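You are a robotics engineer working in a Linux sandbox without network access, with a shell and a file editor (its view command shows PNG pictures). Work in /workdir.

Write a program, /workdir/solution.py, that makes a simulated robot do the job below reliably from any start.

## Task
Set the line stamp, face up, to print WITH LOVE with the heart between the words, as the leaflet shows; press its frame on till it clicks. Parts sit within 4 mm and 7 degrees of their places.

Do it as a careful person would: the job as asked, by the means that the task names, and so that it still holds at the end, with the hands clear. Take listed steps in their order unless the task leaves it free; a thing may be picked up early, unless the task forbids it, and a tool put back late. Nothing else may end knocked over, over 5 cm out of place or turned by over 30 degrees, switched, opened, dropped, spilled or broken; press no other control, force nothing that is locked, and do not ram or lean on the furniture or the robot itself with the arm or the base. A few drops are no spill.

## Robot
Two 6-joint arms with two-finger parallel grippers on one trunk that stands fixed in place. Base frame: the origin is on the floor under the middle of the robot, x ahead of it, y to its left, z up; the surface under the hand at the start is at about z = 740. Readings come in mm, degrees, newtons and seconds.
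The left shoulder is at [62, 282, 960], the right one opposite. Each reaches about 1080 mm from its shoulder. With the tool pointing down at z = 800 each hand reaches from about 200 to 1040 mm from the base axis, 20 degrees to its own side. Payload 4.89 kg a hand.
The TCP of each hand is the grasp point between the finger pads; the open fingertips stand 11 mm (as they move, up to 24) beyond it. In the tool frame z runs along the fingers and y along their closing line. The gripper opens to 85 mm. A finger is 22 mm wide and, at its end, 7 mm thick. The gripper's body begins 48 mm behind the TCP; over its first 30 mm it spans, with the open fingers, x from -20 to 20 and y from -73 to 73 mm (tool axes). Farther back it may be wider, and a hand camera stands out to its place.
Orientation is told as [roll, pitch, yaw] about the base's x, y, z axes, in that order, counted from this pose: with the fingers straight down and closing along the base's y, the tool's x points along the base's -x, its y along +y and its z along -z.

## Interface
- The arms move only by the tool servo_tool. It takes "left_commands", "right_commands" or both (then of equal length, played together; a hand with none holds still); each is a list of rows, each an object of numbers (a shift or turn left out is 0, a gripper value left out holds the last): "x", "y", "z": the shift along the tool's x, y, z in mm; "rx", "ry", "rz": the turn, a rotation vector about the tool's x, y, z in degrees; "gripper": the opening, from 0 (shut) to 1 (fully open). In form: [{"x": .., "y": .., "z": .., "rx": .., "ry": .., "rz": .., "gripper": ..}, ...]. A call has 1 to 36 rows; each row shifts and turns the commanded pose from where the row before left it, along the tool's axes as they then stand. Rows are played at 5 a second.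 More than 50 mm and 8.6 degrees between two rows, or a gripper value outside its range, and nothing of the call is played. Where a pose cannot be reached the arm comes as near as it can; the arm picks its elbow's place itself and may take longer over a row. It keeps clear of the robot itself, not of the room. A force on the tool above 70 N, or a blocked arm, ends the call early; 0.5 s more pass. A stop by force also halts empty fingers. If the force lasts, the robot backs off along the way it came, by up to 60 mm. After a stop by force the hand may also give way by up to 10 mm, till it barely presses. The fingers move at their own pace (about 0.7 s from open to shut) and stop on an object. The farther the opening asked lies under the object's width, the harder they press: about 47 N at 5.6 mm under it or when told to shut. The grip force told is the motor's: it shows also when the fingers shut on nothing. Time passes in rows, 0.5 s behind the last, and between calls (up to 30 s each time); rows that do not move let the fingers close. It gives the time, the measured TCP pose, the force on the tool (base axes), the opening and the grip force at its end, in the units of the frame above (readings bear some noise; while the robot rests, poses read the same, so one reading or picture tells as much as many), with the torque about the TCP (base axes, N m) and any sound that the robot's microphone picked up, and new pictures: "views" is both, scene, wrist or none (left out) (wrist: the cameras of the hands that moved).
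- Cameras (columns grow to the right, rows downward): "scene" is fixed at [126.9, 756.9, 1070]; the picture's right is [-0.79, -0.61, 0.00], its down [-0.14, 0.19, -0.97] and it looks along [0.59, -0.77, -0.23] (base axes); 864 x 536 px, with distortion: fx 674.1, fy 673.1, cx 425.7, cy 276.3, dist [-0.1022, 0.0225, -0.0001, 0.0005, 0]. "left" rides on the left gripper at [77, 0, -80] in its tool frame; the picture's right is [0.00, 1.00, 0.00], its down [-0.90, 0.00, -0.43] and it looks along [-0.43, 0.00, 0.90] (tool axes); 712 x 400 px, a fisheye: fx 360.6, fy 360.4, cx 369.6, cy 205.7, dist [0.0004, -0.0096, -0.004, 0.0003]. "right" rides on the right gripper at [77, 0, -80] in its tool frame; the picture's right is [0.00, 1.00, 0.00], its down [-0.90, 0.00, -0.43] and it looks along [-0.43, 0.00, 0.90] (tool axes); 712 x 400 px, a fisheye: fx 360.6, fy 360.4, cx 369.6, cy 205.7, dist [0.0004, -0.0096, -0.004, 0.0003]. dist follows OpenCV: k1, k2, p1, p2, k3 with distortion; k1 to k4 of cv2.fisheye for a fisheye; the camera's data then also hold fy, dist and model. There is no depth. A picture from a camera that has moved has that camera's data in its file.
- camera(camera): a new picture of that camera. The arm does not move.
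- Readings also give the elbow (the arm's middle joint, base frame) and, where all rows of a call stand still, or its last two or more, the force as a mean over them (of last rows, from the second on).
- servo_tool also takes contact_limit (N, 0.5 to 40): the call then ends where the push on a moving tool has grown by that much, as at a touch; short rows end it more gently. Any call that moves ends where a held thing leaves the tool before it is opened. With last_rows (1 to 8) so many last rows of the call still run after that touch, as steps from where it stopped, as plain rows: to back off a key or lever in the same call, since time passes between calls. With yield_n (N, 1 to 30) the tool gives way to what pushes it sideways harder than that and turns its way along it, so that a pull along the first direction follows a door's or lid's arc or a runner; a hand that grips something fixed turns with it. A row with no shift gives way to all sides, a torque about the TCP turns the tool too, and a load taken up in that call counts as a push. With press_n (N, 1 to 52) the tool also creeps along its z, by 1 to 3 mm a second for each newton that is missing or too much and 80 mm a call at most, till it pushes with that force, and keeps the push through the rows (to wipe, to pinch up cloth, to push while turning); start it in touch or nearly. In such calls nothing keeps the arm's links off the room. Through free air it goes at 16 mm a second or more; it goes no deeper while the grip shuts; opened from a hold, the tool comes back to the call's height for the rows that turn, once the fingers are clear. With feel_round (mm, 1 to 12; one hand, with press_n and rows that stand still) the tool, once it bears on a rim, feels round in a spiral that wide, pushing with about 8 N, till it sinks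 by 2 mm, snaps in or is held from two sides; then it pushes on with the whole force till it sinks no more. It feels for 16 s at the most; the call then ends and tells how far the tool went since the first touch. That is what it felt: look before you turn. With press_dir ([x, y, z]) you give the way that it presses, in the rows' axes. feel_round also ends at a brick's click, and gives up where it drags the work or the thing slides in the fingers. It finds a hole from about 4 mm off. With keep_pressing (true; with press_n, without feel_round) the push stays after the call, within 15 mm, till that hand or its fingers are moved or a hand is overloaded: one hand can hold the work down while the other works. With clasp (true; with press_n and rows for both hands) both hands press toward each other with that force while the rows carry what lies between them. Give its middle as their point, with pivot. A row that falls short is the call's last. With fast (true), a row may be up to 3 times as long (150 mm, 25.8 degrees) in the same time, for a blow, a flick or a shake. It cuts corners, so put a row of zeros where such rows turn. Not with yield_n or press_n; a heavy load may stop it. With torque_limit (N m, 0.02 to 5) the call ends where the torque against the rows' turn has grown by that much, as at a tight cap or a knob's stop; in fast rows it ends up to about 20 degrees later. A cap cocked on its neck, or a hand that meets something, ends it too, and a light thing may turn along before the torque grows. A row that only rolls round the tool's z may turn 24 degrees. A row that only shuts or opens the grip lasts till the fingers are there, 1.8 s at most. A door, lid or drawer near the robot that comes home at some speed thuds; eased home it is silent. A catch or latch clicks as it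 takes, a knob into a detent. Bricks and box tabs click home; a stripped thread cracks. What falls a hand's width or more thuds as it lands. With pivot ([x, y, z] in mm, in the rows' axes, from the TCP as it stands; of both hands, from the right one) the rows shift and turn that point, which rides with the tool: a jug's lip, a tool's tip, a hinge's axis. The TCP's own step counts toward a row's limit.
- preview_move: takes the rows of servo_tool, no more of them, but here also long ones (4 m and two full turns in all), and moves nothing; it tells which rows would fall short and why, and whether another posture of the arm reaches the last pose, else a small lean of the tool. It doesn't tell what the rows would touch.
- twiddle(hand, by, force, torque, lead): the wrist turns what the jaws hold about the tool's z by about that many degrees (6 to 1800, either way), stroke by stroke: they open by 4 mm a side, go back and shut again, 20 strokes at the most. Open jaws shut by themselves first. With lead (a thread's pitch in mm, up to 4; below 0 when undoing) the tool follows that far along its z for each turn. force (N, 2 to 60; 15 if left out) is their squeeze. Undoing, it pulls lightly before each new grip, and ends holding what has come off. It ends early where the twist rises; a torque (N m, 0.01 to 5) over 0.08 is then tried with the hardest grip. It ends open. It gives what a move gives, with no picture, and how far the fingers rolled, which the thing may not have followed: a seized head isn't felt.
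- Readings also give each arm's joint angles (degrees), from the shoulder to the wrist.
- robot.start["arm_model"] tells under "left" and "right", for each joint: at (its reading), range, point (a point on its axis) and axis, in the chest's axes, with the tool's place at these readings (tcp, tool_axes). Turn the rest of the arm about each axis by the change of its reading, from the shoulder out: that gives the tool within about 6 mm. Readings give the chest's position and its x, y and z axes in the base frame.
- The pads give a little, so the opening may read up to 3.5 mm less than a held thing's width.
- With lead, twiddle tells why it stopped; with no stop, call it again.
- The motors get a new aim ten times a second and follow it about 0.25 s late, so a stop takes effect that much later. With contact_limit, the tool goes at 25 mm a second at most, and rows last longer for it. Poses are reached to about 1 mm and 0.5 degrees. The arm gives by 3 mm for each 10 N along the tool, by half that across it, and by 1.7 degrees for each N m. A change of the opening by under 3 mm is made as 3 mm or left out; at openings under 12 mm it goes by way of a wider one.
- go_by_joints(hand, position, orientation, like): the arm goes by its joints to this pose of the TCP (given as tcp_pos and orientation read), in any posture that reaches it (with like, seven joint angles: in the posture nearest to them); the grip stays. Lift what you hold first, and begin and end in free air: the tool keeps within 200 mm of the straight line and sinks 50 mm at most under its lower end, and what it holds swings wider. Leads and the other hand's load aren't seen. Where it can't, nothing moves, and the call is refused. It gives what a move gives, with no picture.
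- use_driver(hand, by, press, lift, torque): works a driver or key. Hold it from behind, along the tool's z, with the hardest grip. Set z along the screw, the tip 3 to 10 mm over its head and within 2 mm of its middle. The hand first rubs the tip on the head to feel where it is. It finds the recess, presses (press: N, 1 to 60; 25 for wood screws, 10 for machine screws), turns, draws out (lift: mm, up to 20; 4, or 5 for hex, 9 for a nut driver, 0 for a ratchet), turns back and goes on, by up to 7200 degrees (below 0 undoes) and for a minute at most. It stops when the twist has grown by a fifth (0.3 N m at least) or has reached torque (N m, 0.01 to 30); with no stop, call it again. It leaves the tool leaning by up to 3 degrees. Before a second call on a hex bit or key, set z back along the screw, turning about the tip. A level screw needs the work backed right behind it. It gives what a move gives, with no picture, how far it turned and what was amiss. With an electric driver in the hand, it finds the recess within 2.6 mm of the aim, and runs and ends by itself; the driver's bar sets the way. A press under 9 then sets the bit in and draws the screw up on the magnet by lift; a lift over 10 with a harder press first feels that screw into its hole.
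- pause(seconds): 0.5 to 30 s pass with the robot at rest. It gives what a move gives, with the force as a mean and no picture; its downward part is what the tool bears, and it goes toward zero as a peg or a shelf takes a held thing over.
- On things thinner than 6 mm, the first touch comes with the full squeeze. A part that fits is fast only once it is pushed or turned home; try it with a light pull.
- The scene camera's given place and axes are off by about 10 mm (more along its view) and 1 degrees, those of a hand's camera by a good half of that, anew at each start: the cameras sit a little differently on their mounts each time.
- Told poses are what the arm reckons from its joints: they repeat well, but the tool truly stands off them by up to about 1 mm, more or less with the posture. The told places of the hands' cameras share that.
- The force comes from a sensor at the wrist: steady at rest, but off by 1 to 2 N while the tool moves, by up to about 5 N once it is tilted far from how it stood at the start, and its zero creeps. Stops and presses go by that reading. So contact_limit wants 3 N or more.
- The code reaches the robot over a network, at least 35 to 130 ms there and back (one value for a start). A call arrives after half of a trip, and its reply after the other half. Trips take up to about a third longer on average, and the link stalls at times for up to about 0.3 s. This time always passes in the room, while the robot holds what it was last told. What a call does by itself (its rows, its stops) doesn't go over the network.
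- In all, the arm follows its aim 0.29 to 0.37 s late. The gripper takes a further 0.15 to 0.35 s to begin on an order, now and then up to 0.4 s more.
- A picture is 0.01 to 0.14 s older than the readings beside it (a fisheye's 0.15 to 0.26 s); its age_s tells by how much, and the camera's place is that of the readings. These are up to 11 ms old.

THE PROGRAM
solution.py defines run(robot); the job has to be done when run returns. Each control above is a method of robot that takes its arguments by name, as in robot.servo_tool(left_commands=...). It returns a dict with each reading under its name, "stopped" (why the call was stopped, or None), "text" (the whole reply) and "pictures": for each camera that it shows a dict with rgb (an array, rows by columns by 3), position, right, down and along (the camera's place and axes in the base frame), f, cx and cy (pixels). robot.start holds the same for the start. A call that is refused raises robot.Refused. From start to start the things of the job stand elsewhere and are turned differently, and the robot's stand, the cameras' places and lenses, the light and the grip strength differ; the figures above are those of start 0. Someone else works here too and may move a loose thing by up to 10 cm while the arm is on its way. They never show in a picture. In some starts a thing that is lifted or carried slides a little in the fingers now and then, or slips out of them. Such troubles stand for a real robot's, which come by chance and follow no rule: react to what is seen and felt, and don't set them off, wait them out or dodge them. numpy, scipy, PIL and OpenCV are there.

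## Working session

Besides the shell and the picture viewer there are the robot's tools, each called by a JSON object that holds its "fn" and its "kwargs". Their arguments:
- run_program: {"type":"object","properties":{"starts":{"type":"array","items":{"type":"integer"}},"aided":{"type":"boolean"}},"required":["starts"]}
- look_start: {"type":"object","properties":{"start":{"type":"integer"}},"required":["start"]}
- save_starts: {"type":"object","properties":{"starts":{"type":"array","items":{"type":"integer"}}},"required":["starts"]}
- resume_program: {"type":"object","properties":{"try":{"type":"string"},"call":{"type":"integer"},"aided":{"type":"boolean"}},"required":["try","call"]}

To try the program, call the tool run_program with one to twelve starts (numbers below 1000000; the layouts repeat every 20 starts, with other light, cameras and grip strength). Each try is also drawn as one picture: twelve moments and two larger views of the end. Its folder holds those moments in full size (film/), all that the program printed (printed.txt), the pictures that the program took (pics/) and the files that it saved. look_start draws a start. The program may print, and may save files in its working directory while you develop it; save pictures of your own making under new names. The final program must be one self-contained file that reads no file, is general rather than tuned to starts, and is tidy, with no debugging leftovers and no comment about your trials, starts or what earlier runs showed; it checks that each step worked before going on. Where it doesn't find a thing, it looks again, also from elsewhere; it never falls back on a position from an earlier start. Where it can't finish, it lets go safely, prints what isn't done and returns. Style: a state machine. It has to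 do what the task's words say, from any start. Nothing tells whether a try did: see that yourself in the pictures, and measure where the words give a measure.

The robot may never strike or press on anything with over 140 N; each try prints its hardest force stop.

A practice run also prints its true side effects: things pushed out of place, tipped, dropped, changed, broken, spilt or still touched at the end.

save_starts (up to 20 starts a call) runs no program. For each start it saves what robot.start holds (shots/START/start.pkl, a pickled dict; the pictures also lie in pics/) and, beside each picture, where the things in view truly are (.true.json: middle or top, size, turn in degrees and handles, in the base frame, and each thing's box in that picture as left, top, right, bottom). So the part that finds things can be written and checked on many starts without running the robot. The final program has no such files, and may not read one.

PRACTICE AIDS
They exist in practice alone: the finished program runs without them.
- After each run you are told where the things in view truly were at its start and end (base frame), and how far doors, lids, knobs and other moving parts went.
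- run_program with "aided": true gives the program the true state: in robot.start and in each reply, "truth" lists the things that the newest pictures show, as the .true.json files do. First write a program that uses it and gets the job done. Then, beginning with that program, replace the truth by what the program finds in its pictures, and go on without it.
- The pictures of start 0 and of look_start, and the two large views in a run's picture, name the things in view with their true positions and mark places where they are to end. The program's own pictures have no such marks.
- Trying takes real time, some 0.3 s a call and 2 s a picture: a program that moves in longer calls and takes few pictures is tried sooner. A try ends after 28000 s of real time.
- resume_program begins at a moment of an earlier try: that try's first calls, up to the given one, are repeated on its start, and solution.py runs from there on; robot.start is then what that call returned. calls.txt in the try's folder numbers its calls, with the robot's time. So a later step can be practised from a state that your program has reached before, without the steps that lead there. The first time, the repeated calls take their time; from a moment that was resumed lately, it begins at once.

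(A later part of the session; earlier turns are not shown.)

```bash
cd /workdir && wc -l src/* && cat src/f_job.py
```

```text
  269 src/a_base.py
  288 src/b_view.py
  282 src/c_find.py
  140 src/d_hand.py
  418 src/e_plan.py
  524 src/f_job.py
 1921 total


# -------------------------------------------------------------------- the job

OVERVIEW = [(520, 360), (740, 360), (740, 140), (520, 100)]
OVERVIEW_HEIGHT = 1060.0
NARROW, PRESSING = NECK_DEPTH + SPREAD, 28.0
DEPTH, PLAY = RIM_HEIGHT - FLOOR_HEIGHT, CHANNEL[0] - sum(WIDTHS.values())
GAP, TOUCH = 3.0, 5.0
ASIDE = (0.0, 0.0, 0.5, -0.5, 1.0, -1.0)
PUSHES = (12, 20, 30, 40, 50)
OFFERS_PER_GRASP = 3


class GiveUp(Exception):
    """The job cannot be finished."""


class Setback(Exception):
    """A move did not go as planned; the job goes on from what is then seen and felt."""


class Job:
    """The state machine. Each state does one step, checks it and returns the next state."""

    def __init__(self, robot):
        self.robot = robot
        self.hands = [Hand(robot, name) for name in ("left", "right")]
        self.hand = self.world = None
        self.spots, self.doubts, self.refuted = [], [], np.eye(4)
        self.name = self.plan = self.grasp = self.origin = self.place = None
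        self.tries, self.offers = Counter(), 0

    def run(self):
        state = self.survey
        try:
            while state is not None:
                try:
                    state = state()
                except Setback:
                    state = self.recover
        except Exception as reason:  # whatever stops the job, the hands must let go safely
            left = ORDER[len(self.world.row):] if self.world else ORDER
            print(f"Not done ({reason}). Still to be set: {', '.join([*left, 'frame'])}.")
        self.wind_up()

    def wind_up(self):
        """Puts down what is still held and takes the hands away."""
        if self.grasp is not None:
            with contextlib.suppress(Setback, self.robot.Refused):
                self.put_down()
        if self.grasp is not None:
            with contextlib.suppress(Setback, self.robot.Refused):
                self.stand(raised(self.held_pose(), TABLE - self.held_pose()[2, 3]))
        with contextlib.suppress(Setback, self.robot.Refused):
            self.park()

    # ---- shared steps

    def count(self, what, limit):
        """Counts a try and returns how many went before it."""
        self.tries[what] += 1
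        if self.tries[what] > limit:
            raise GiveUp(f"{what}: no success in {limit} tries")
        return self.tries[what] - 1

    def enough(self, score):
        """The score that a fit needs; a part fetched again and again may just lie in deep shade."""
        return score if self.tries[f"fetching {self.name}"] < 3 else score - 0.12

    def due(self):
        """The part that the leaflet asks for next."""
        return [*ORDER, "frame"][len(self.world.row)]

    def load(self):
        """The held part's corners in the tool's frame, or None."""
        if self.grasp is None:
            return None
        return apply(inverse(self.grasp.tool), SHAPES[self.name].hull)

    def held_pose(self):
        return self.hand.pose @ inverse(self.grasp.tool)

    def holds(self):
        return self.hand.holds(self.grasp)

    def travel(self, hand, goal, opening=None):
        """Brings a hand to a pose, after the other one has made room."""
        if hand is not self.hand:
            self.park()
            self.hand = hand
        if self.world is None:
            poses = hand.glide(hand.pose, goal)
        else:
            poses = self.world.route(hand, goal, max(opening or 0, hand.opening), self.load())
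        stopped = poses is None or hand.follow(poses, opening, still=1)["stopped"]
        if stopped or not near(hand.pose, goal, 6, 3):
            if self.world is not None and (self.grasp is None or self.holds()):
                self.world.failed.append((hand, goal))
            raise Setback

    def park(self):
        if self.hand is not None and not near(self.hand.pose, self.hand.rest, 20, 10):
            self.travel(self.hand, self.hand.rest)

    def look(self, target, opening=NARROW, **wishes):
        """A view of a point, or None where no hand gets one."""
        choice = self.world.viewpoint(self.hand, target, opening, **wishes)
        if choice is None:
            return None
        self.travel(*choice, opening)
        return self.hand.picture()

    def bring(self, pose, step, limit=TOUCH, leeway=0.6):
        """Moves the held part toward a pose, gently; tells whether it touched something.

        A turn under `leeway` is left out, since small turns unsettle the arm.
        """
        goal, held = pose @ self.grasp.tool, self.held_pose()
        if near(held, pose, angle=leeway):
            goal = shift(*(pose - held)[:3, 3]) @ self.hand.pose
        reply = self.hand.move(goal, step, contact_limit=limit)
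        if not self.holds():
            raise Setback
        return bool(reply["stopped"])

    def line_up(self, place, heights, leeway=0.6):
        """Steps down through `heights` till the held part hangs right over a place.

        The arm overshoots small corrections, so each step makes only half of one.
        """
        for height in heights:
            miss = (self.held_pose() - place)[:3, 3]
            if near(self.held_pose(), raised(place, miss[2]), 0.3, leeway):
                break
            left_over = miss[:2] / 2 * (norm(miss[:2]) < 1.2)
            self.bring(shift(*left_over, height) @ place, 3, leeway=leeway)

    def stand(self, place):
        """Lowers the held part till it bears, and lets it go; returns its pose."""
        if not self.bring(raised(place, 5), 3):
            self.bring(raised(place, -4), 1, 4)
        return self.let_go()

    def let_go(self):
        """Releases the held part; returns where it was left."""
        pose, grasp, self.grasp = self.held_pose(), self.grasp, None
        self.hand.release(grasp)
        return pose

    def see_held(self, view):
        """Updates the grasp from a view; tells whether the part still sits as it did.

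        One view hardly tells a block's shift along the line of sight from a tilt. So it
        is taken to have slid along the fingers, unless a tilt fits clearly better.
        """
        if not self.holds():
            raise Setback
        shape, pose, pads = SHAPES[self.name], self.held_pose(), view.tool @ shift(z=15)
        slack = SLID_OR_TILTED if shape is FRAME else SLID
        options = dict(reaches=(4, 3, 2, 2), others=self.world.parts(), axes=view.tool)
        found = fit([view], shape, pose, slack, **options)
        if found.score < GOOD:
            poses = [pads @ shift(z=z) @ turn(y=angle) @ inverse(pads) @ pose
                     for z, angle in itertools.product((0, 3, 6, 9), (0, -10, 10, -20, 20))]
            other = best_fit([view], shape, poses[1:], slack, **options)
            found = other if other.score > found.score + 0.1 else found
        if found.score < self.enough(POOR):
            return False
        self.grasp = self.grasp._replace(tool=inverse(found.pose) @ view.tool)
        return near(found.pose, pose, 2.5, 2)

    def see_mount(self, view):
        held = [] if self.grasp is None else [(self.held_pose(), SHAPES[self.name].boxes)]
        return self.world.refit_mount([view], self.world.mount, NUDGED, held)

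    # ---- finding things

    def overview(self):
        """Views of the whole bench from both hands, each time from other places."""
        round_ = self.count("finding all parts", 16)
        offset = np.array([-25 * (round_ % 3), 40 * ((round_ + 1) % 3 - 1)])
        if self.hand is None:
            for hand in self.hands:
                rise = max(0, OVERVIEW_HEIGHT - hand.pose[2, 3])
                hand.move(raised(hand.pose, rise), opening=FULL_OPENING)
            self.hand = self.hands[1]
        views = []
        for hand, (x, y) in itertools.product(self.hands, OVERVIEW + offset):
            self.travel(hand, upright((x, y * hand.side, OVERVIEW_HEIGHT), 0, (0, 8)), FULL_OPENING)
            views.append(hand.picture())
        return views

    def survey(self):
        """Finds the mount, the frame, and the spots where blocks not yet known may be."""
        views = self.overview()
        if self.world is None and calibrate(views):
            bench = Bench(views)
            self.world = World(self.hands, bench) if bench.rest is not None else None
        world = self.world
        if world is None or not world.find_frame(views) or not world.find_mount(views):
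            return self.survey
        self.spots = list(world.bench.find_blocks(views, world.mount))
        for name in BLOCKS.keys() & world.loose:
            middle = apply(world.loose[name], BLOCKS[name].middle)
            unclaimed = [spot for spot in self.spots if norm(spot - middle) > 18]
            if len(unclaimed) == len(self.spots) and not world.on_mount(name):
                del world.loose[name]
            self.spots = unclaimed
        self.spots += [world.spot_at(apply(world.mount, (x, 0, 0))) for x in range(-75, 76, 50)]
        return self.identify

    def missing(self):
        """The blocks whose place is not known."""
        return [name for name in ORDER if name not in self.world.row | self.world.loose]

    def identify(self):
        """Reads the block at the next spot, if it plainly stands there."""
        world = self.world
        if not self.missing() or len(self.doubts) >= len(self.missing()) or not self.spots:
            return self.puzzle
        spot = self.spots.pop(0)
        view = self.look(spot)
        if view is None:
            return self.identify
        found = read_block([view], world, spot, 13, ORDER[len(world.row):], UPRIGHT)
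        score, name, pose = found[0] if found else (0.0, None, None)
        if score > GOOD and slope(pose[:3, 2]) < 1 and not near(pose, self.refuted, 5, 10):
            world.loose[name] = pose
        else:
            self.doubts.append((spot, view))
        return self.identify

    def puzzle(self):
        """Makes out a block that leans or lies, from two sides, as one of those still missing."""
        world, names = self.world, self.missing()
        if not names:
            self.spots, self.doubts = [], []
        if not self.doubts:
            return self.identify if self.spots else self.choose
        spot, view = self.doubts.pop(0)
        found = read_block([view], world, spot, 35, names, ON_A_FACE + ASLANT)
        if not found or found[0].score < POOR:
            return self.puzzle
        _, name, pose = found[0]
        spot = apply(pose, BLOCKS[name].middle)
        second = self.look(spot, toward=UP + pose[:3, 2], unlike=view.eye)
        if second is not None:
            found = read_block([view, second], world, spot, 10, names, ON_A_FACE + ASLANT)
        if found and found[0].score > FAIR:
            world.loose[found[0].name] = found[0].pose
        return self.puzzle

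    def lost(self, pose):
        """Forgets where the part in work is; it is sought first where it was last."""
        self.world.loose.pop(self.name, None)
        self.spots = [] if self.name == "frame" else [self.world.spot_at(pose[:3, 3])]
        return self.identify

    def seek_mount(self):
        """Looks round, with the part in hand, for a mount that may not be where it was."""
        world, views = self.world, []
        for x, y in (10, 0), (-60, 0), (0, 90), (0, -90), (80, 0):
            tool = upright(world.mount[:3, 3] + (x, y, 150), 0)
            if world.airspace().allow(self.hand, [tool], self.hand.opening):
                self.travel(self.hand, tool)
                views.append(self.hand.picture())
                if world.find_mount(views):
                    break
        return self.inspect

    # ---- fetching a part

    def choose(self):
        """Goes on with the next part in the leaflet's order, once it is known where that is."""
        if self.missing() or "frame" not in self.world.loose:
            return self.survey
        return self.check_row if self.due() == "frame" else self.devise

    def devise(self):
        """Plans how to grasp the part that is due, or another one that is in its way."""
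        world, due = self.world, self.due()
        self.count(f"fetching {due}", 20)
        others = [name for name in ORDER if name in world.loose and name != due]
        crowding = [name for name in others if near(world.loose[name], world.loose[due], 70)]
        for self.name in [*filter(world.on_mount, reversed(others)), due, *crowding]:
            self.plan = world.plan(self.name, self.hand, self.name == due)
            if self.plan is not None:
                return self.approach
        raise GiveUp(f"no way to grasp {due}")

    def approach(self):
        """Hovers over the part and looks whether it still lies as it did."""
        world, (hand, grasp) = self.world, self.plan
        known = world.loose[self.name]
        self.travel(hand, backed_off(known @ grasp.tool), grasp.opening)
        view, others = hand.picture(), world.parts([self.name])
        if self.name == "frame":
            found = best_fit([view], FRAME, abreast(known), FLAT, others=others)
        else:
            found = fit_block([view], world, self.name, known, others)
        if found.score < self.enough(FAIR):
            self.refuted = known
            return self.lost(known)
        world.loose[self.name] = found.pose
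        return self.pick if near(found.pose, known, 5, 6) else self.devise

    def pick(self):
        """Goes down round the part, shuts the fingers and lifts."""
        (hand, grasp), shape = self.plan, SHAPES[self.name]
        self.origin = self.place = self.world.loose[self.name]
        tool = self.origin @ grasp.tool
        hand.move(tool @ shift(z=-HOVER + 8))
        touched = hand.move(tool, 4, contact_limit=TOUCH + 2)["stopped"]
        if touched and not near(hand.pose, tool, 1.5, 2):
            hand.move(backed_off(tool), 12)
            self.world.failed.append((hand, tool))
            return self.lost(self.origin)
        hand.grip(grasp.width - SQUEEZE)
        self.grasp = clamped(grasp, inverse(self.origin) @ hand.pose)
        self.offers = 0
        del self.world.loose[self.name]
        if self.holds():
            lowest = apply(self.origin, shape.hull)[:, 2].min()
            hand.move(raised(hand.pose, CEILING + 4 - lowest), 12)
        return self.inspect

    def inspect(self):
        """Looks how the part sits in the fingers, and picks the place to bring it to."""
        world, hand = self.world, self.hand
        seen = self.see_held(hand.picture()) or self.see_held(hand.picture())
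        if seen and needs_turning(self.name, self.grasp):
            return self.turn_over
        if not seen or self.name != self.due() or self.offers == OFFERS_PER_GRASP:
            return self.put_down
        for pose in variants(self.name, self.held_pose()):
            grasp = self.grasp._replace(tool=inverse(pose) @ hand.pose)
            place = world.setting_place(hand, self.name, grasp)
            if place is not None and can_set(self.name, grasp):
                self.grasp, self.place = grasp, place
                return self.carry
        return self.put_down

    def put_down(self):
        """Stands the part on a free spot, to be taken anew."""
        place = self.world.staging_place(self.hand, self.name, self.grasp)
        place = self.origin if place is None else place
        self.travel(self.hand, raised(place, 36) @ self.grasp.tool)
        return self.lost(self.stand(place))

    def turn_over(self):
        """Passes a frame that fell on its face or edge to the other hand, face up."""
        self.count("turning the frame over", 4)
        giver, other = sorted(self.hands, key=lambda hand: hand is not self.hand)
        meeting = self.world.handover(giver, other, self.grasp)
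        if meeting is None:
            return self.put_down
        given, grasp = meeting
        self.travel(giver, given)
        self.see_held(giver.picture())
        tool = self.held_pose() @ grasp.tool
        other.move(backed_off(backed_off(tool)), opening=grasp.opening)
        other.move(tool, 4, contact_limit=TOUCH + 2)
        other.grip(grasp.width - SQUEEZE)
        if other.holds(grasp):
            (self.hand, self.grasp), (other, grasp) = (other, grasp), (giver, self.grasp)
        other.release(grasp)
        other.move(other.rest)
        return self.inspect

    def recover(self):
        """After a slip or a stopped move: goes on with what the fingers hold, or seeks it."""
        self.count("getting over slips and stopped moves", 40)
        if self.grasp is None:
            return self.survey if self.world is None else self.identify
        if self.holds():
            return self.inspect
        return self.lost(self.let_go())

    # ---- setting a block

    def aim(self):
        """Where the held part is to go down; a block goes down a little short of the one before."""
        if self.name == "frame":
            return self.world.like(self.place, self.world.slot("frame"))
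        return self.world.slot(self.name, GAP + self.world.loose_end())

    def height(self):
        """How far the held part hangs over its place."""
        return (self.held_pose() - self.aim())[2, 3]

    def carry(self):
        """Brings the part over its place and looks at both together."""
        self.offers += 1
        self.travel(self.hand, raised(self.aim(), 32) @ self.grasp.tool)
        view = self.hand.picture()
        if not self.see_held(view):
            return self.inspect
        return self.lower if self.see_mount(view) else self.seek_mount

    def lower(self):
        """Lowers the part till it hangs just over where it has to fit, and looks again."""
        frame = self.name == "frame"
        for height in (28, 22 if frame else DEPTH + 6):
            if self.height() > height - 2 and self.bring(raised(self.aim(), height), 3):
                return self.withdraw
        view = self.hand.picture()
        if not (self.see_held(view) and self.see_mount(view)):
            return self.withdraw
        return self.fit_frame if frame else self.insert

    def withdraw(self):
        """Lifts a part that did not go in; from the second time on, doubts the mount's place."""
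        self.hand.move(raised(self.hand.pose, 32 - self.height()), 4)
        return self.inspect if self.offers == 1 else self.seek_mount

    def insert(self):
        """Feels the block down to the channel's floor; after landing on the rim, tries aside."""
        slot, place = self.world.slot(self.name), self.aim()
        aside = ASIDE[self.count(f"fitting {self.name} in", 4 * len(ASIDE)) % len(ASIDE)]
        if self.name == ORDER[-1]:
            self.bring(slot @ shift(1, 0, DEPTH + 6), 1)
            place = slot @ shift(x=(inverse(slot) @ self.held_pose())[0, 3] - PLAY / 2)
        self.line_up(place @ shift(y=aside), DEPTH + np.arange(5, 1, -1))
        self.bring(raised(self.held_pose(), -4 - self.height()), 1, 4)
        if self.height() < DEPTH / 2:
            return self.seat
        self.hand.move(raised(self.hand.pose, 8), 4)
        return self.withdraw if aside == ASIDE[-1] else self.lower

    def seat(self):
        """Slides the block up to the one before, and lets it go."""
        standing = self.held_pose()
        if self.name != ORDER[-1]:
            gap = (inverse(standing) @ self.world.slot(self.name))[0, 3]
            self.bring(raised(standing, 1.2), 2)
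            self.bring(standing @ shift(gap + 1, 0, 1.2), 1)
            self.bring(raised(self.held_pose(), -1.2), 1, 4)
        self.let_go()
        return self.check_block

    def check_block(self):
        """Looks whether the block stands on the channel's floor, in its place."""
        world = self.world
        world.row = {name: shift(*SLOTS[name]) for name in [*world.row, self.name]}
        self.hand.move(self.hand.pose @ shift(x=20))
        view = self.hand.picture()
        self.see_mount(view)
        if world.refit_block(view, self.name):
            return self.choose
        del world.row[self.name]
        return self.lost(world.slot(self.name))

    def check_row(self):
        """Reads the whole row; a block that two views miss is set again, with those after it."""
        world, unseen, eye = self.world, ORDER, None
        for _ in range(2):
            view = self.look(apply(world.mount, SET_MOUNT.middle), distance=200.0, unlike=eye)
            if view is None or not self.see_mount(view):
                return self.survey
            unseen, eye = [name for name in unseen if not world.refit_block(view, name)], view.eye
            if not unseen:
                return self.devise
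        for self.name in reversed(ORDER[ORDER.index(unseen[0]):]):
            world.loose[self.name] = world.mount @ world.row.pop(self.name)
        return self.lost(world.loose[self.name])

    # ---- putting the frame on

    def fit_frame(self):
        """Lines the frame up and lowers it; where it lands on a block or the rim, feels round."""
        self.line_up(self.aim(), range(21, 15, -1), leeway=0.35)
        self.hand.snapped = False
        self.bring(raised(self.held_pose(), -3 - self.height()), 1, 4)
        for _ in range(2):
            if self.height() > SKIRT_HEIGHT - 2:
                self.hand.follow([], still=3, press_n=5, feel_round=2)
        if not self.holds():
            raise Setback
        if self.height() > SKIRT_HEIGHT - 2:
            return self.withdraw
        self.world.loose["frame"] = self.let_go()
        return self.press

    def press(self):
        """Presses on both of the frame's rails with the fingertips, harder till it clicks."""
        hand = self.hand
        along = (0, -45, 45)[self.count("pressing the frame on", 6) % 3]
        if not self.see_frame_on(5, 3):
            return self.choose
        tool = self.aim() @ upright((along, 0, FRAME_HEIGHT + fingertip(PRESSING)), 0)
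        self.travel(hand, raised(tool, 20), PRESSING)
        hand.move(raised(tool, 6), 4, contact_limit=TOUCH)
        hand.move(raised(tool, -3), 1, contact_limit=TOUCH)
        for force in PUSHES:
            hand.follow([], still=8, press_n=force)
            if hand.snapped:
                break
        hand.move(backed_off(tool), 4, opening=PRESSING + 4)
        return self.finish if hand.snapped else self.press

    def see_frame_on(self, distance, angle):
        """Tells whether the frame is seen this near to its place on the mount."""
        world, view = self.world, self.hand.picture()
        self.see_mount(view)
        others = world.parts(["frame"])
        found = best_fit([view], FRAME, abreast(self.aim()), ON_MOUNT, others=others)
        if found.score < FAIR:
            world.loose.pop("frame", None)
            return False
        world.loose["frame"] = found.pose
        return near(found.pose, self.aim(), distance, angle)

    def finish(self):
        """Looks whether the frame has stayed down."""
        if not self.see_frame_on(2, 1.5):
            self.hand.snapped = False
            return self.press
        print("The stamp is set and its frame has clicked on.")
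        return None


def run(robot):
    Job(robot).run()
```

```bash
cd /workdir && cat src/a_base.py src/c_find.py
```

```text
"""Sets the line stamp to print WITH <heart> LOVE and presses its frame on.

The hand cameras find every part by fitting its known shape to the edges in
their pictures. A state machine (class Job) sets the blocks in the leaflet's
order, looks at the result of each step, and ends with the frame.

Lengths are in mm, angles in degrees, forces in N. Poses are 4 x 4 matrices.
"""
import contextlib
import functools
import itertools
from collections import Counter, namedtuple

import cv2
import numpy as np
from scipy.spatial.transform import Rotation

# ---------------------------------------------------------------------- poses

UP = np.array([0.0, 0.0, 1.0])


def shift(x=0.0, y=0.0, z=0.0):
    pose = np.eye(4)
    pose[:3, 3] = x, y, z
    return pose


def turn(x=0.0, y=0.0, z=0.0):
    """The pose of a rotation vector."""
    pose = np.eye(4)
    pose[:3, :3] = cv2.Rodrigues(np.radians([x, y, z]).astype(float))[0]
    return pose


def inverse(pose):
    result = np.eye(4)
    result[:3, :3] = pose[:3, :3].T
    result[:3, 3] = -pose[:3, :3].T @ pose[:3, 3]
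    return result


def apply(pose, points):
    return np.asarray(points, float) @ pose[:3, :3].T + pose[:3, 3]


def rotation_vector(pose):
    return Rotation.from_matrix(pose[:3, :3]).as_rotvec(degrees=True)


def norm(vectors):
    return np.linalg.norm(vectors, axis=-1)


def wrap(angle):
    return (angle + 180.0) % 360.0 - 180.0


def heading(vector):
    return np.degrees(np.arctan2(vector[1], vector[0]))


def between(a, b):
    """The angle between two vectors."""
    return np.degrees(np.arccos(np.clip(a @ b / (norm(a) * norm(b) + 1e-12), -1.0, 1.0)))


def slope(axis):
    return between(axis, UP)


def level(position, yaw):
    return shift(*position) @ turn(z=yaw)


def raised(pose, height):
    return shift(z=height) @ pose


def near(pose, other, distance=np.inf, angle=np.inf):
    step = inverse(pose) @ other
    return norm(step[:3, 3]) < distance and norm(rotation_vector(step)) < angle


# --------------------------------------------------------------------- shapes

TABLE = 740.0
MAT, BOARD, REST = np.array([580.0, 970.0]), np.array([220.0, 220.0]), np.array([220.0, 110.0])
PLATE_HEIGHT, RAIL_HEIGHT = 6.0, 13.0
RAILS = [[[x - 6, -38, 0], [x + 6, 38, RAIL_HEIGHT]] for x in (-60, 60)]
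LEAFLET_WIDTH, LEAFLET_LENGTH, LEAFLET_LEAN = 420.0, 300.0, 27.0

# A block's origin is the middle of its underside; its glyph's top points to +y.
WIDTHS = {"W": 22, "I": 12, "T": 16, "H": 18, "heart": 20,
          "L": 14, "O": 19, "V": 17, "E": 15}
ORDER = list(WIDTHS)
SAME_WHEN_TURNED = {"I", "H", "O", "frame"}
FOOT_DEPTH, FOOT_HEIGHT = 25.0, 8.8
NECK_DEPTH, NECK_HEIGHT = 19.0, 22.2
BLOCK_HEIGHT = 23.8
GLYPH_HEIGHT, STROKE = 14.6, 2.6

# The mount's and the frame's origins are the middles of their undersides.
OUTSIDE = np.array([179.0, 46.0])
RIM = np.array([166.8, 32.9])
CHANNEL = np.array([155.2, 26.0])
FLOOR_HEIGHT, LEDGE_HEIGHT, RIM_HEIGHT = 15.0, 18.0, 24.0
SKIRT = np.array([167.6, 33.7])
WINDOW = np.array([155.9, 20.1])
SKIRT_HEIGHT, FRAME_HEIGHT = 6.0, 9.0
FACE_UP, FACE_DOWN = np.eye(4), shift(z=FRAME_HEIGHT) @ turn(x=180)

# Weights on the logarithms of red, green and blue that pick out a material.
WOOD = np.array([1.0, 0.0, -1.0])
RED = np.array([1.0, -1.0, 0.0])
TEAL = np.array([-1.0, 0.5, 0.5])
GREEN = np.array([-0.5, 1.0, -0.5])
BRIGHT = np.full(3, 1 / 3)


def box(length, depth, bottom, top):
    return [[-length / 2, -depth / 2, bottom], [length / 2, depth / 2, top]]


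def ring(outer, inner, bottom, top):
    """Four boxes round a rectangular hole."""
    (a, b), (c, d) = outer / 2, inner / 2
    return [[[-a, d, bottom], [a, b, top]], [[-a, -b, bottom], [a, -d, top]],
            [[c, -d, bottom], [a, d, top]], [[-a, -d, bottom], [-c, d, top]]]


def corners(boxes):
    return np.array([list(itertools.product(*np.transpose(b))) for b in boxes])


GLYPH_PIXELS, GLYPH_SPAN = 10, 32


def draw_glyph(name):
    """The mirrored glyph as a mask; its columns go with x, its rows with y."""
    ticks = (np.arange(GLYPH_SPAN * GLYPH_PIXELS) + 0.5) / GLYPH_PIXELS
    x, y = np.meshgrid(ticks - GLYPH_SPAN / 2, ticks - GLYPH_SPAN / 2)
    a, b, r = WIDTHS[name] / 2 - 2, GLYPH_HEIGHT / 2, STROKE / 2
    within = (abs(x) < a) & (abs(y) < b)
    top, bottom = y > b - STROKE, y < STROKE - b
    stem, spine, bar = abs(x) < r, x > a - STROKE, abs(y) < r

    def strokes(*path):
        mask = np.zeros(x.shape, bool)
        for (x0, y0), (x1, y1) in itertools.pairwise(path):
            dx, dy, px, py = x1 - x0, y1 - y0, abs(x) - x0, y - y0
            t = np.clip((px * dx + py * dy) / (dx * dx + dy * dy), 0, 1)
            mask |= np.hypot(px - t * dx, py - t * dy) < r
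        return mask

    if name == "heart":
        t = np.linspace(0, 2 * np.pi, 100)
        curve = np.c_[a * np.sin(t) ** 3,
                      (13 * np.cos(t) - 5 * np.cos(2 * t) - 2 * np.cos(3 * t)
                       - np.cos(4 * t) + 2.5) * b / 14.5]
        pixels = np.int32((curve + GLYPH_SPAN / 2) * GLYPH_PIXELS)
        return cv2.fillPoly(np.zeros(x.shape, np.uint8), [pixels], 1) > 0
    if name == "O":
        return ((np.hypot(x / a, y / b) < 1)
                & (np.hypot(x / (a - STROKE), y / (b - STROKE)) > 1))
    if name == "V":
        return strokes((a - r, b - r), (0, r - b))
    if name == "W":
        return strokes((a - r, b - r), ((a - r) / 2, r - b), (0, b / 2))
    return within & {"I": stem | top | bottom,
                     "T": stem | top,
                     "H": bar | (abs(x) > a - STROKE),
                     "L": spine | bottom,
                     "E": spine | top | bottom | (bar & (x > 1.5 - a))}[name]


class Shape:
    """A union of boxes, with points and directions along its edges."""

    def __init__(self, boxes, tint, spacing, glyph=None):
        self.boxes = np.array(boxes, float)
        self.tint = tint
        self.middle = (self.boxes[:, 0].min(0) + self.boxes[:, 1].max(0)) / 2
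        self.corners = corners(self.boxes)
        self.points, self.tangents = self._edges(spacing)
        self.outline, self.outward = self._outline(glyph, spacing)
        self.hull = np.vstack([*self.corners, self.outline])

    def contains(self, points):
        points = points[:, None]
        return ((points > self.boxes[:, 0]) & (points < self.boxes[:, 1])).all(2).any(1)

    def _edges(self, spacing):
        rows = []
        for (low, high), axis in itertools.product(self.boxes, range(3)):
            count = max(1, round((high[axis] - low[axis]) / spacing))
            ticks = [(low[k], high[k]) for k in range(3)]
            ticks[axis] = np.linspace(low[axis], high[axis], 2 * count + 1)[1::2]
            points = np.array(list(itertools.product(*ticks)))
            u, tangent, v = np.roll(np.eye(3), 1 - axis, 0)
            filled = sum(self.contains(points + 0.05 * (i * u + j * v + 0.1 * tangent)) * 1
                         for i in (-1, 1) for j in (-1, 1))
            rows += [np.r_[point, tangent] for point in points[filled % 2 == 1]]
        rows = np.unique(np.round(rows, 3), axis=0)
        return rows[:, :3], rows[:, 3:]

    @staticmethod
    def _outline(glyph, spacing):
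        """Points on the glyph's top edge and their outward normals."""
        if glyph is None:
            return np.zeros((0, 3)), np.zeros((0, 3))
        contours, _ = cv2.findContours(np.uint8(glyph), cv2.RETR_LIST, cv2.CHAIN_APPROX_NONE)
        pixels = np.vstack([c[::round(0.7 * spacing * GLYPH_PIXELS), 0] for c in contours])
        down, right = np.gradient(cv2.GaussianBlur(np.float32(glyph), (0, 0), 3))
        at = pixels[:, 1], pixels[:, 0]
        outward = -np.c_[right[at], down[at], np.zeros(len(pixels))]
        outward /= norm(outward)[:, None] + 1e-9
        flat = (pixels + 0.5) / GLYPH_PIXELS - GLYPH_SPAN / 2
        points = np.c_[flat, np.full(len(pixels), BLOCK_HEIGHT)]
        return points + outward * 0.5 / GLYPH_PIXELS, outward


BLOCKS = {name: Shape([box(width, FOOT_DEPTH, 0.3, FOOT_HEIGHT),
                       box(width, NECK_DEPTH, FOOT_HEIGHT, NECK_HEIGHT)],
                      WOOD, 1.5, draw_glyph(name))
          for name, width in WIDTHS.items()}
MOUNT = Shape([box(*OUTSIDE, 0.8, FLOOR_HEIGHT)]
              + ring(OUTSIDE, CHANNEL, FLOOR_HEIGHT, LEDGE_HEIGHT)
              + ring(RIM, CHANNEL, LEDGE_HEIGHT, RIM_HEIGHT), WOOD, 2.5)
FRAME = Shape(ring(OUTSIDE, SKIRT, 0, SKIRT_HEIGHT)
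              + ring(OUTSIDE, WINDOW, SKIRT_HEIGHT, FRAME_HEIGHT), TEAL, 2.5)
SHAPES = {**BLOCKS, "frame": FRAME}

# Where the blocks stand in the mount when they are pushed up to its +x end.
SLOTS = {name: np.array([CHANNEL[0] / 2 - end + WIDTHS[name] / 2, 0, FLOOR_HEIGHT])
         for name, end in zip(ORDER, itertools.accumulate(WIDTHS.values()))}


def set_mount():
    """The mount with all its blocks, as one shape."""
    boxes = [MOUNT.boxes, *(BLOCKS[name].boxes + SLOTS[name] for name in ORDER)]
    shape = Shape(np.vstack(boxes), WOOD, 2.5)
    shape.outline = np.vstack([BLOCKS[name].outline + SLOTS[name] for name in ORDER])
    shape.outward = np.vstack([BLOCKS[name].outward for name in ORDER])
    return shape


SET_MOUNT = set_mount()

# The hand, in the tool's frame.
FULL_OPENING = 85.0
FINGER_WIDTH, FINGER_LENGTH, TIP_THICKNESS, FINGER_THICKNESS = 22.0, 37.5, 7.0, 13.0
FINGER_LINK = 57.2


def fingertip(opening):
    """How far the fingertips stand beyond the TCP: they swing on a link."""
    return 24.0 - FINGER_LINK + np.sqrt(FINGER_LINK ** 2 - (opening / 2 - 6.3) ** 2)


def finger_boxes(opening, thickness, margin=0.0):
    a, b, tip = FINGER_WIDTH / 2 + margin, opening / 2, fingertip(opening)
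    return [[[-a, low, tip - FINGER_LENGTH], [a, low + thickness, tip + margin]]
            for low in (b, -b - thickness)]


OPEN_FINGERS = Shape([[[-half, low, -26.0], [half, low + 6.8, tip]]
                      for low in (42.7, -49.5) for half, tip in ((10.5, 7.9), (8.0, 10.6))],
                     -0.6 * BRIGHT, 1.0)


# -------------------------------------------------------------- the bench's map

CELL = 2.5
MAP_X, MAP_Y = np.arange(350, 1150, CELL), np.arange(-680, 680, CELL)


def ground(height):
    return np.dstack(np.meshgrid(MAP_X, MAP_Y, [height]))


def mat_colour(views):
    """The logarithm of the mat's colour, as the camera of these views shows it."""
    x, y = np.meshgrid(np.arange(560, 780, 5), np.arange(-380, 380, 5))
    points = np.c_[x.ravel(), y.ravel(), np.full(x.size, TABLE)]
    colours = np.log(8 + np.vstack([
        view.sample(view.project(points[None]))[0][view.shows(points)] for view in views]))
    greenness = colours @ GREEN
    return np.median(colours[abs(greenness - np.percentile(greenness, 70)) < 0.04], axis=0)


def top_view(views, height, others=()):
    """The views' colours on a level plane, as logarithms over the mat's colour; 0 if unseen."""
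    points = ground(height)
    total, weight = np.zeros(points.shape), np.zeros(points.shape[:2])
    coarse = points[::3, ::3]
    for view in views:
        shown = view.shows(coarse.reshape(-1, 3), others).reshape(coarse.shape[:2])
        shown = cv2.erode(np.float32(shown), np.ones((3, 3)))
        shown = cv2.resize(cv2.blur(shown, (3, 3)) * shown, weight.shape[::-1])
        trust = shown * ((view.eye[2] - height) / norm(points - view.eye)) ** 6
        colours = np.log(view.sample(view.project(points)) + 8) - view.hand.mat_colour
        total += colours * trust[..., None]
        weight += trust
    return total / (weight[..., None] + 1e-4)


def ramp(values, low, high):
    return np.float32(np.clip((values - low) / (high - low), 0, 1))


def covers(pose, size, points):
    """Which points lie over a level rectangle."""
    return (abs(apply(inverse(pose), points)[..., :2]) < np.asarray(size) / 2).all(-1)


def find_rectangle(feature, size, yaws, least, band=12.0, near_half=False):
    """The pose of the rectangle at whose edge the feature falls off most, or None."""
    reach = int((norm(size) / 2 + 2 * band) / CELL)
    ticks = np.arange(-reach, reach + 1) * CELL
    grid = np.dstack(np.meshgrid(ticks, ticks, [0.0]))
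    best, pose = least, None
    for yaw in yaws:
        local = apply(turn(z=-yaw), grid)[..., :2]
        outside = (abs(local) - np.asarray(size) / 2).max(-1)
        used = (abs(outside) < band) & (local[..., 0] < (0 if near_half else np.inf))
        inner, outer = used & (outside < 0), used & (outside >= 0)
        kernel = np.float32(inner / inner.sum() - outer / outer.sum())
        scores = cv2.filter2D(feature, -1, kernel, borderType=cv2.BORDER_CONSTANT)
        _, score, _, (column, row) = cv2.minMaxLoc(scores)
        if score > best:
            best, pose = score, level((MAP_X[column], MAP_Y[row], TABLE), yaw)
    return pose


def find_spots(colours, where):
    """Places of small warm patches, the clearest first."""
    warmth = ramp(colours @ WOOD, -0.2, 0.8)
    fine, wide = (cv2.GaussianBlur(warmth, (0, 0), radius / CELL) for radius in (6, 16))
    standing_out = (fine - wide) * where
    peaks = (standing_out == cv2.dilate(standing_out, np.ones((11, 11)))) & (standing_out > 0.07)
    return ground(TABLE + 15)[peaks][np.argsort(-standing_out[peaks])]


class Bench:
    """The furniture of the job, as poses; what is not found stays None."""

    def __init__(self, views):
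        self.leaflet = self.board = self.rest = None
        colours = top_view(views, TABLE)
        green = ramp(colours @ GREEN, -0.13, -0.05) * (colours != 0).any(2)
        self.mat = find_rectangle(green, MAT, range(-6, 7), 0.4, 25, near_half=True)
        if self.mat is None:
            return
        bare = (1 - green) * covers(self.mat, MAT - 16, ground(TABLE))
        paper = bare * ramp(colours @ BRIGHT, -0.5, -0.2)
        strip = find_rectangle(paper, (80, LEAFLET_WIDTH), range(-20, 21), 0.3, 15, near_half=True)
        if strip is None:
            return
        self.leaflet = strip @ shift(x=-40)
        colours = top_view(views, TABLE + PLATE_HEIGHT, self.screens())
        grey = ramp(colours @ GREEN, -0.05, -0.13) * ramp(colours @ WOOD, 0.35, 0.2) * self.on_mat()
        self.board = find_rectangle(grey, BOARD, range(0, 90, 2), 0.5)
        if self.board is not None:
            grey *= ~covers(self.board, BOARD + 10, ground(TABLE))
            self.rest = find_rectangle(grey, REST, range(0, 180, 2), 0.4)

    def on_mat(self):
        return covers(self.mat, MAT - 16, ground(TABLE))

    def screens(self):
        """The leaflet on its stand and the wall behind the mat, with room to spare."""
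        half = LEAFLET_WIDTH / 2 + 8
        sheet = [[-6, -half, -3], [60, half, LEAFLET_LENGTH + 8]]
        stand = [[[0, -half, 0], [200, half, 4]], [[100, -half, 0], [200, half, 190]]]
        wall = [[MAT[0] / 2 - 10, -2000, 0], [2000, 2000, 2000]]
        leaning = self.leaflet @ turn(y=LEAFLET_LEAN)
        return [(leaning, [sheet]), (self.leaflet, stand), (self.mat, [wall])]

    def bodies(self):
        """All that stays in place, and the space kept for the next tables' things."""
        neighbours = [[[-400, low, 0], [400, low + 600, 120]]
                      for low in (MAT[1] / 2 + 100, -MAT[1] / 2 - 700)]
        return self.screens() + [(self.mat, [box(MAT[0], 3000, -50, 0), *neighbours]),
                                 (self.board, [box(*BOARD, 0, PLATE_HEIGHT)]),
                                 (self.rest, [box(*REST, 0, PLATE_HEIGHT), *RAILS])]

    def height_at(self, point):
        plates = (self.board, BOARD), (self.rest, REST)
        return TABLE + PLATE_HEIGHT * any(covers(pose, size, point) for pose, size in plates)

    def find_long_part(self, views, shape):
        """The rough pose of the mount or the frame, which may stand on its edge; or None."""
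        length, depth = OUTSIDE
        for height, width in (18, depth), (8, depth), (30, depth), (30, 16):
            colours = top_view(views, TABLE + height, self.screens())
            feature = ramp(colours @ shape.tint, 0.15, 0.45) * self.on_mat()
            pose = find_rectangle(feature, (length, width), range(0, 180, 3), 0.4)
            if pose is not None:
                return pose
        return None

    def find_blocks(self, views, mount):
        """Places that may hold a block."""
        fat_mount = mount, [box(*(OUTSIDE + 12), -10, RIM_HEIGHT + 4)]
        return find_spots(top_view(views, TABLE + 15, self.screens() + [fat_mount]), self.on_mat())


def calibrate(views):
    """Finds how each camera truly sits on its hand; tells whether the views sufficed."""
    by_hand = [list(own) for _, own in itertools.groupby(views, lambda view: view.hand)]
    for own in by_hand:
        centre_camera(own)
        fit_camera(own, [], (4, 3, 2, 2))
        own[0].hand.mat_colour = mat_colour(own)
    bench, things = Bench(views), []
    for shape in (MOUNT, FRAME):
        rough = bench.find_long_part(views, shape) if bench.rest is not None else None
        if rough is None:
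            return False
        rough = raised(rough, RAIL_HEIGHT * covers(bench.rest, REST, rough[:3, 3]))
        found = best_fit(views, shape, abreast(rough), FLAT, others=bench.screens())
        things.append((shape, found.pose))
    for own in by_hand:
        fit_camera(own, things, (4, 3, 2, 2, 2))
    return True


# ------------------------------------------------------------- reading a block

Guess = namedtuple("Guess", "score name pose")

UPRIGHT = [np.eye(4)]
ON_SIDE = [turn(y=90), turn(y=-90)]
ON_FRONT = [turn(x=103.5), turn(x=-103.5)]
UPSIDE_DOWN = [turn(x=180)]
ON_A_FACE = UPRIGHT + ON_SIDE + ON_FRONT + UPSIDE_DOWN
ASLANT = [turn(y=tilt) @ turn(z=spin)
          for tilt, count in zip(range(20, 180, 20), (8, 12, 16, 16, 16, 16, 12, 8))
          for spin in np.arange(count) * 360 / count]
DIRECTIONS, STRIDE = 16, 2


def resting(shape, attitude, place):
    """The pose with this attitude whose middle is over `place` and lowest corner as high."""
    middle = apply(attitude, shape.middle)
    lowest = apply(attitude, shape.hull)[:, 2].min()
    return shift(*(place - np.r_[middle[:2], lowest])) @ attitude


def edge_marks(view, shape, pose, hiding=()):
    """A shape's visible edges: their kinds, the rows and columns of their cells, their weights.

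    A kind is a direction, counted on by DIRECTIONS for the outline of a glyph.
    """
    _, pixels, normals, weights, glyph = visible_edges(view, shape, pose, hiding)
    directions = np.round(heading(normals.T) * DIRECTIONS / 360) % DIRECTIONS
    columns, rows = np.int32(np.round(pixels.T / STRIDE))
    return np.int32(directions + DIRECTIONS * glyph), rows, columns, weights


def new_edges(view, known):
    """For each kind of edge, how well each cell shows one that no known thing explains."""
    colours = np.log(view.image + 15)
    dx, dy = (cv2.Sobel(colours, -1, *order) / 8 for order in ((1, 0), (0, 1)))
    steep = np.sqrt((dx ** 2 + dy ** 2).mean(2)) + 1e-6
    clear = ramp(steep, EDGE_FLOOR, EDGE_CLEAR) * ramp(steep / cv2.blur(steep, (7, 7)), 0.8, 1.3)
    plain, glyph = [], []
    for angle in np.arange(DIRECTIONS) * 2 * np.pi / DIRECTIONS:
        across = np.float32(dx * np.cos(angle) + dy * np.sin(angle))
        plain.append(clear * ((across ** 2).mean(2) / steep ** 2) ** 4)
        glyph.append(plain[-1] * ramp(-across @ RED, 0.0, 0.06))
    maps = np.array([cv2.blur(m, (3, 3))[::STRIDE, ::STRIDE] for m in plain + glyph])

    explained = np.zeros((2, DIRECTIONS, *maps.shape[1:]), np.uint8)
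    for shape, pose in known:
        hiding = [(where, other.boxes) for other, where in known if other is not shape]
        kinds, rows, columns, _ = edge_marks(view, shape, pose, hiding)
        for aside, flip in itertools.product((-1, 0, 1), (0, DIRECTIONS // 2)):
            explained[0, (kinds + aside + flip) % DIRECTIONS, rows, columns] = 1
            explained[kinds // DIRECTIONS, (kinds + aside) % DIRECTIONS, rows, columns] = 1
    pixels = STRIDE * np.indices(maps.shape[1:])[::-1].reshape(2, -1).T
    _, _, body = cast(view.eye, view.rays(pixels), [view.own_hand()])
    free = cv2.erode(np.float32(body < 0).reshape(maps.shape[1:]), np.ones((3, 3)))
    maps *= [free * (1 - 0.8 * cv2.dilate(m, np.ones((3, 3)))) for m in np.vstack(explained)]
    return np.array([cv2.GaussianBlur(cv2.dilate(m, np.ones((2, 2))), (0, 0), 0.7) for m in maps])


def guess_blocks(view, world, spot, reach, names, attitudes):
    """Rough poses of a block within `reach` of `spot`, by how well the view shows their edges."""
    half = round(reach * view.focal[0] / norm(spot - view.eye) / STRIDE)
    maps = np.pad(new_edges(view, world.known(names)), ((0, 0), (half, half), (half, half)))
    windows = np.lib.stride_tricks.sliding_window_view(maps, (2 * half + 1,) * 2, (1, 2))
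    guesses = []
    for name, attitude, yaw in itertools.product(names, attitudes, range(0, 360, 15)):
        pose = shift(*spot) @ turn(z=yaw) @ attitude @ shift(*-BLOCKS[name].middle)
        kinds, rows, columns, weights = edge_marks(view, BLOCKS[name], pose)
        shown = np.tensordot(np.float32(weights), windows[kinds, rows, columns], 1)
        _, score, _, offset = cv2.minMaxLoc(shown / (weights.sum() + 20))
        guesses.append((score, name, pose, view.project(spot) + STRIDE * (np.array(offset) - half)))
    for score, name, pose, pixel in sorted(guesses, key=lambda guess: -guess[0]):
        pose = shift(*(view.on_plane(pixel, spot[2]) - spot)) @ pose
        yield Guess(score, name, world.settled(name, pose, view.rays(pixel)))


def fit_block(views, world, name, pose, others):
    """A loose block's pose; where it rests flat on a face, exactly so."""
    shape = BLOCKS[name]
    free = fit(views, shape, pose, FREE, others=others)
    middle = apply(free.pose, shape.middle)
    attitude = max(ON_A_FACE, key=lambda a: a[2, :3] @ free.pose[2, :3])
    yaw = heading((free.pose @ inverse(attitude))[:3, 0])
    heights = {world.height_at(middle + step) for step in 6 * np.r_[np.eye(3), -np.eye(3)]}
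    poses = [resting(shape, turn(z=yaw) @ attitude, np.r_[middle[:2], z]) for z in heights]
    flats = [fit(views, shape, pose, FLAT, others=others)
             for pose in poses if near(pose, free.pose, 6, 8)]
    flat = max(flats, key=lambda found: found.score, default=free)
    return flat if flat.score > free.score - 0.15 else free


def stray_red(view, shape, pose, others):
    """The area of red on faces that would be plain wood if a block had this pose."""
    middle = apply(pose, shape.middle)
    pixels_per_mm = view.focal[0] / norm(middle - view.eye)
    pixels = view.project(middle) + pixels_per_mm * (np.indices((41, 41)).reshape(2, -1).T - 20)
    rays = view.rays(pixels)
    depth, _, body = cast(view.eye, rays, [(pose, shape.boxes), view.own_hand(), *others])
    hits = apply(inverse(pose), view.eye + rays * depth[:, None])
    plain = (body == 0) & (hits[:, 2] < NECK_HEIGHT - 1)
    colours = np.log(view.sample(pixels[None])[0] + 8) - view.hand.mat_colour
    return ramp(colours @ RED, 0.55, 0.8) @ plain


def read_block(views, world, spot, reach, names, attitudes):
    """Names and poses that fit the block near `spot`, the best first."""
    results, others = [], world.parts(names)
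    for view in views:
        tried = []
        for guess in guess_blocks(view, world, spot, reach, names, attitudes):
            if len(tried) == 8 or guess.score < 0.1:
                break
            if any(guess.name == old.name and near(guess.pose, old.pose, 20, 16) for old in tried):
                continue
            tried.append(guess)
            shape = BLOCKS[guess.name]
            pose = fit_block(views, world, guess.name, guess.pose, others).pose
            if near(pose, world.settled(guess.name, pose, -UP), 10, 1):
                scores = [fit([each], shape, pose, NUDGED, (2, 2), others).score
                          - stray_red(each, shape, pose, others) / 200 for each in views]
                results.append(Guess(np.mean(scores), guess.name, pose))
    return sorted(results, key=lambda guess: -guess.score)
```

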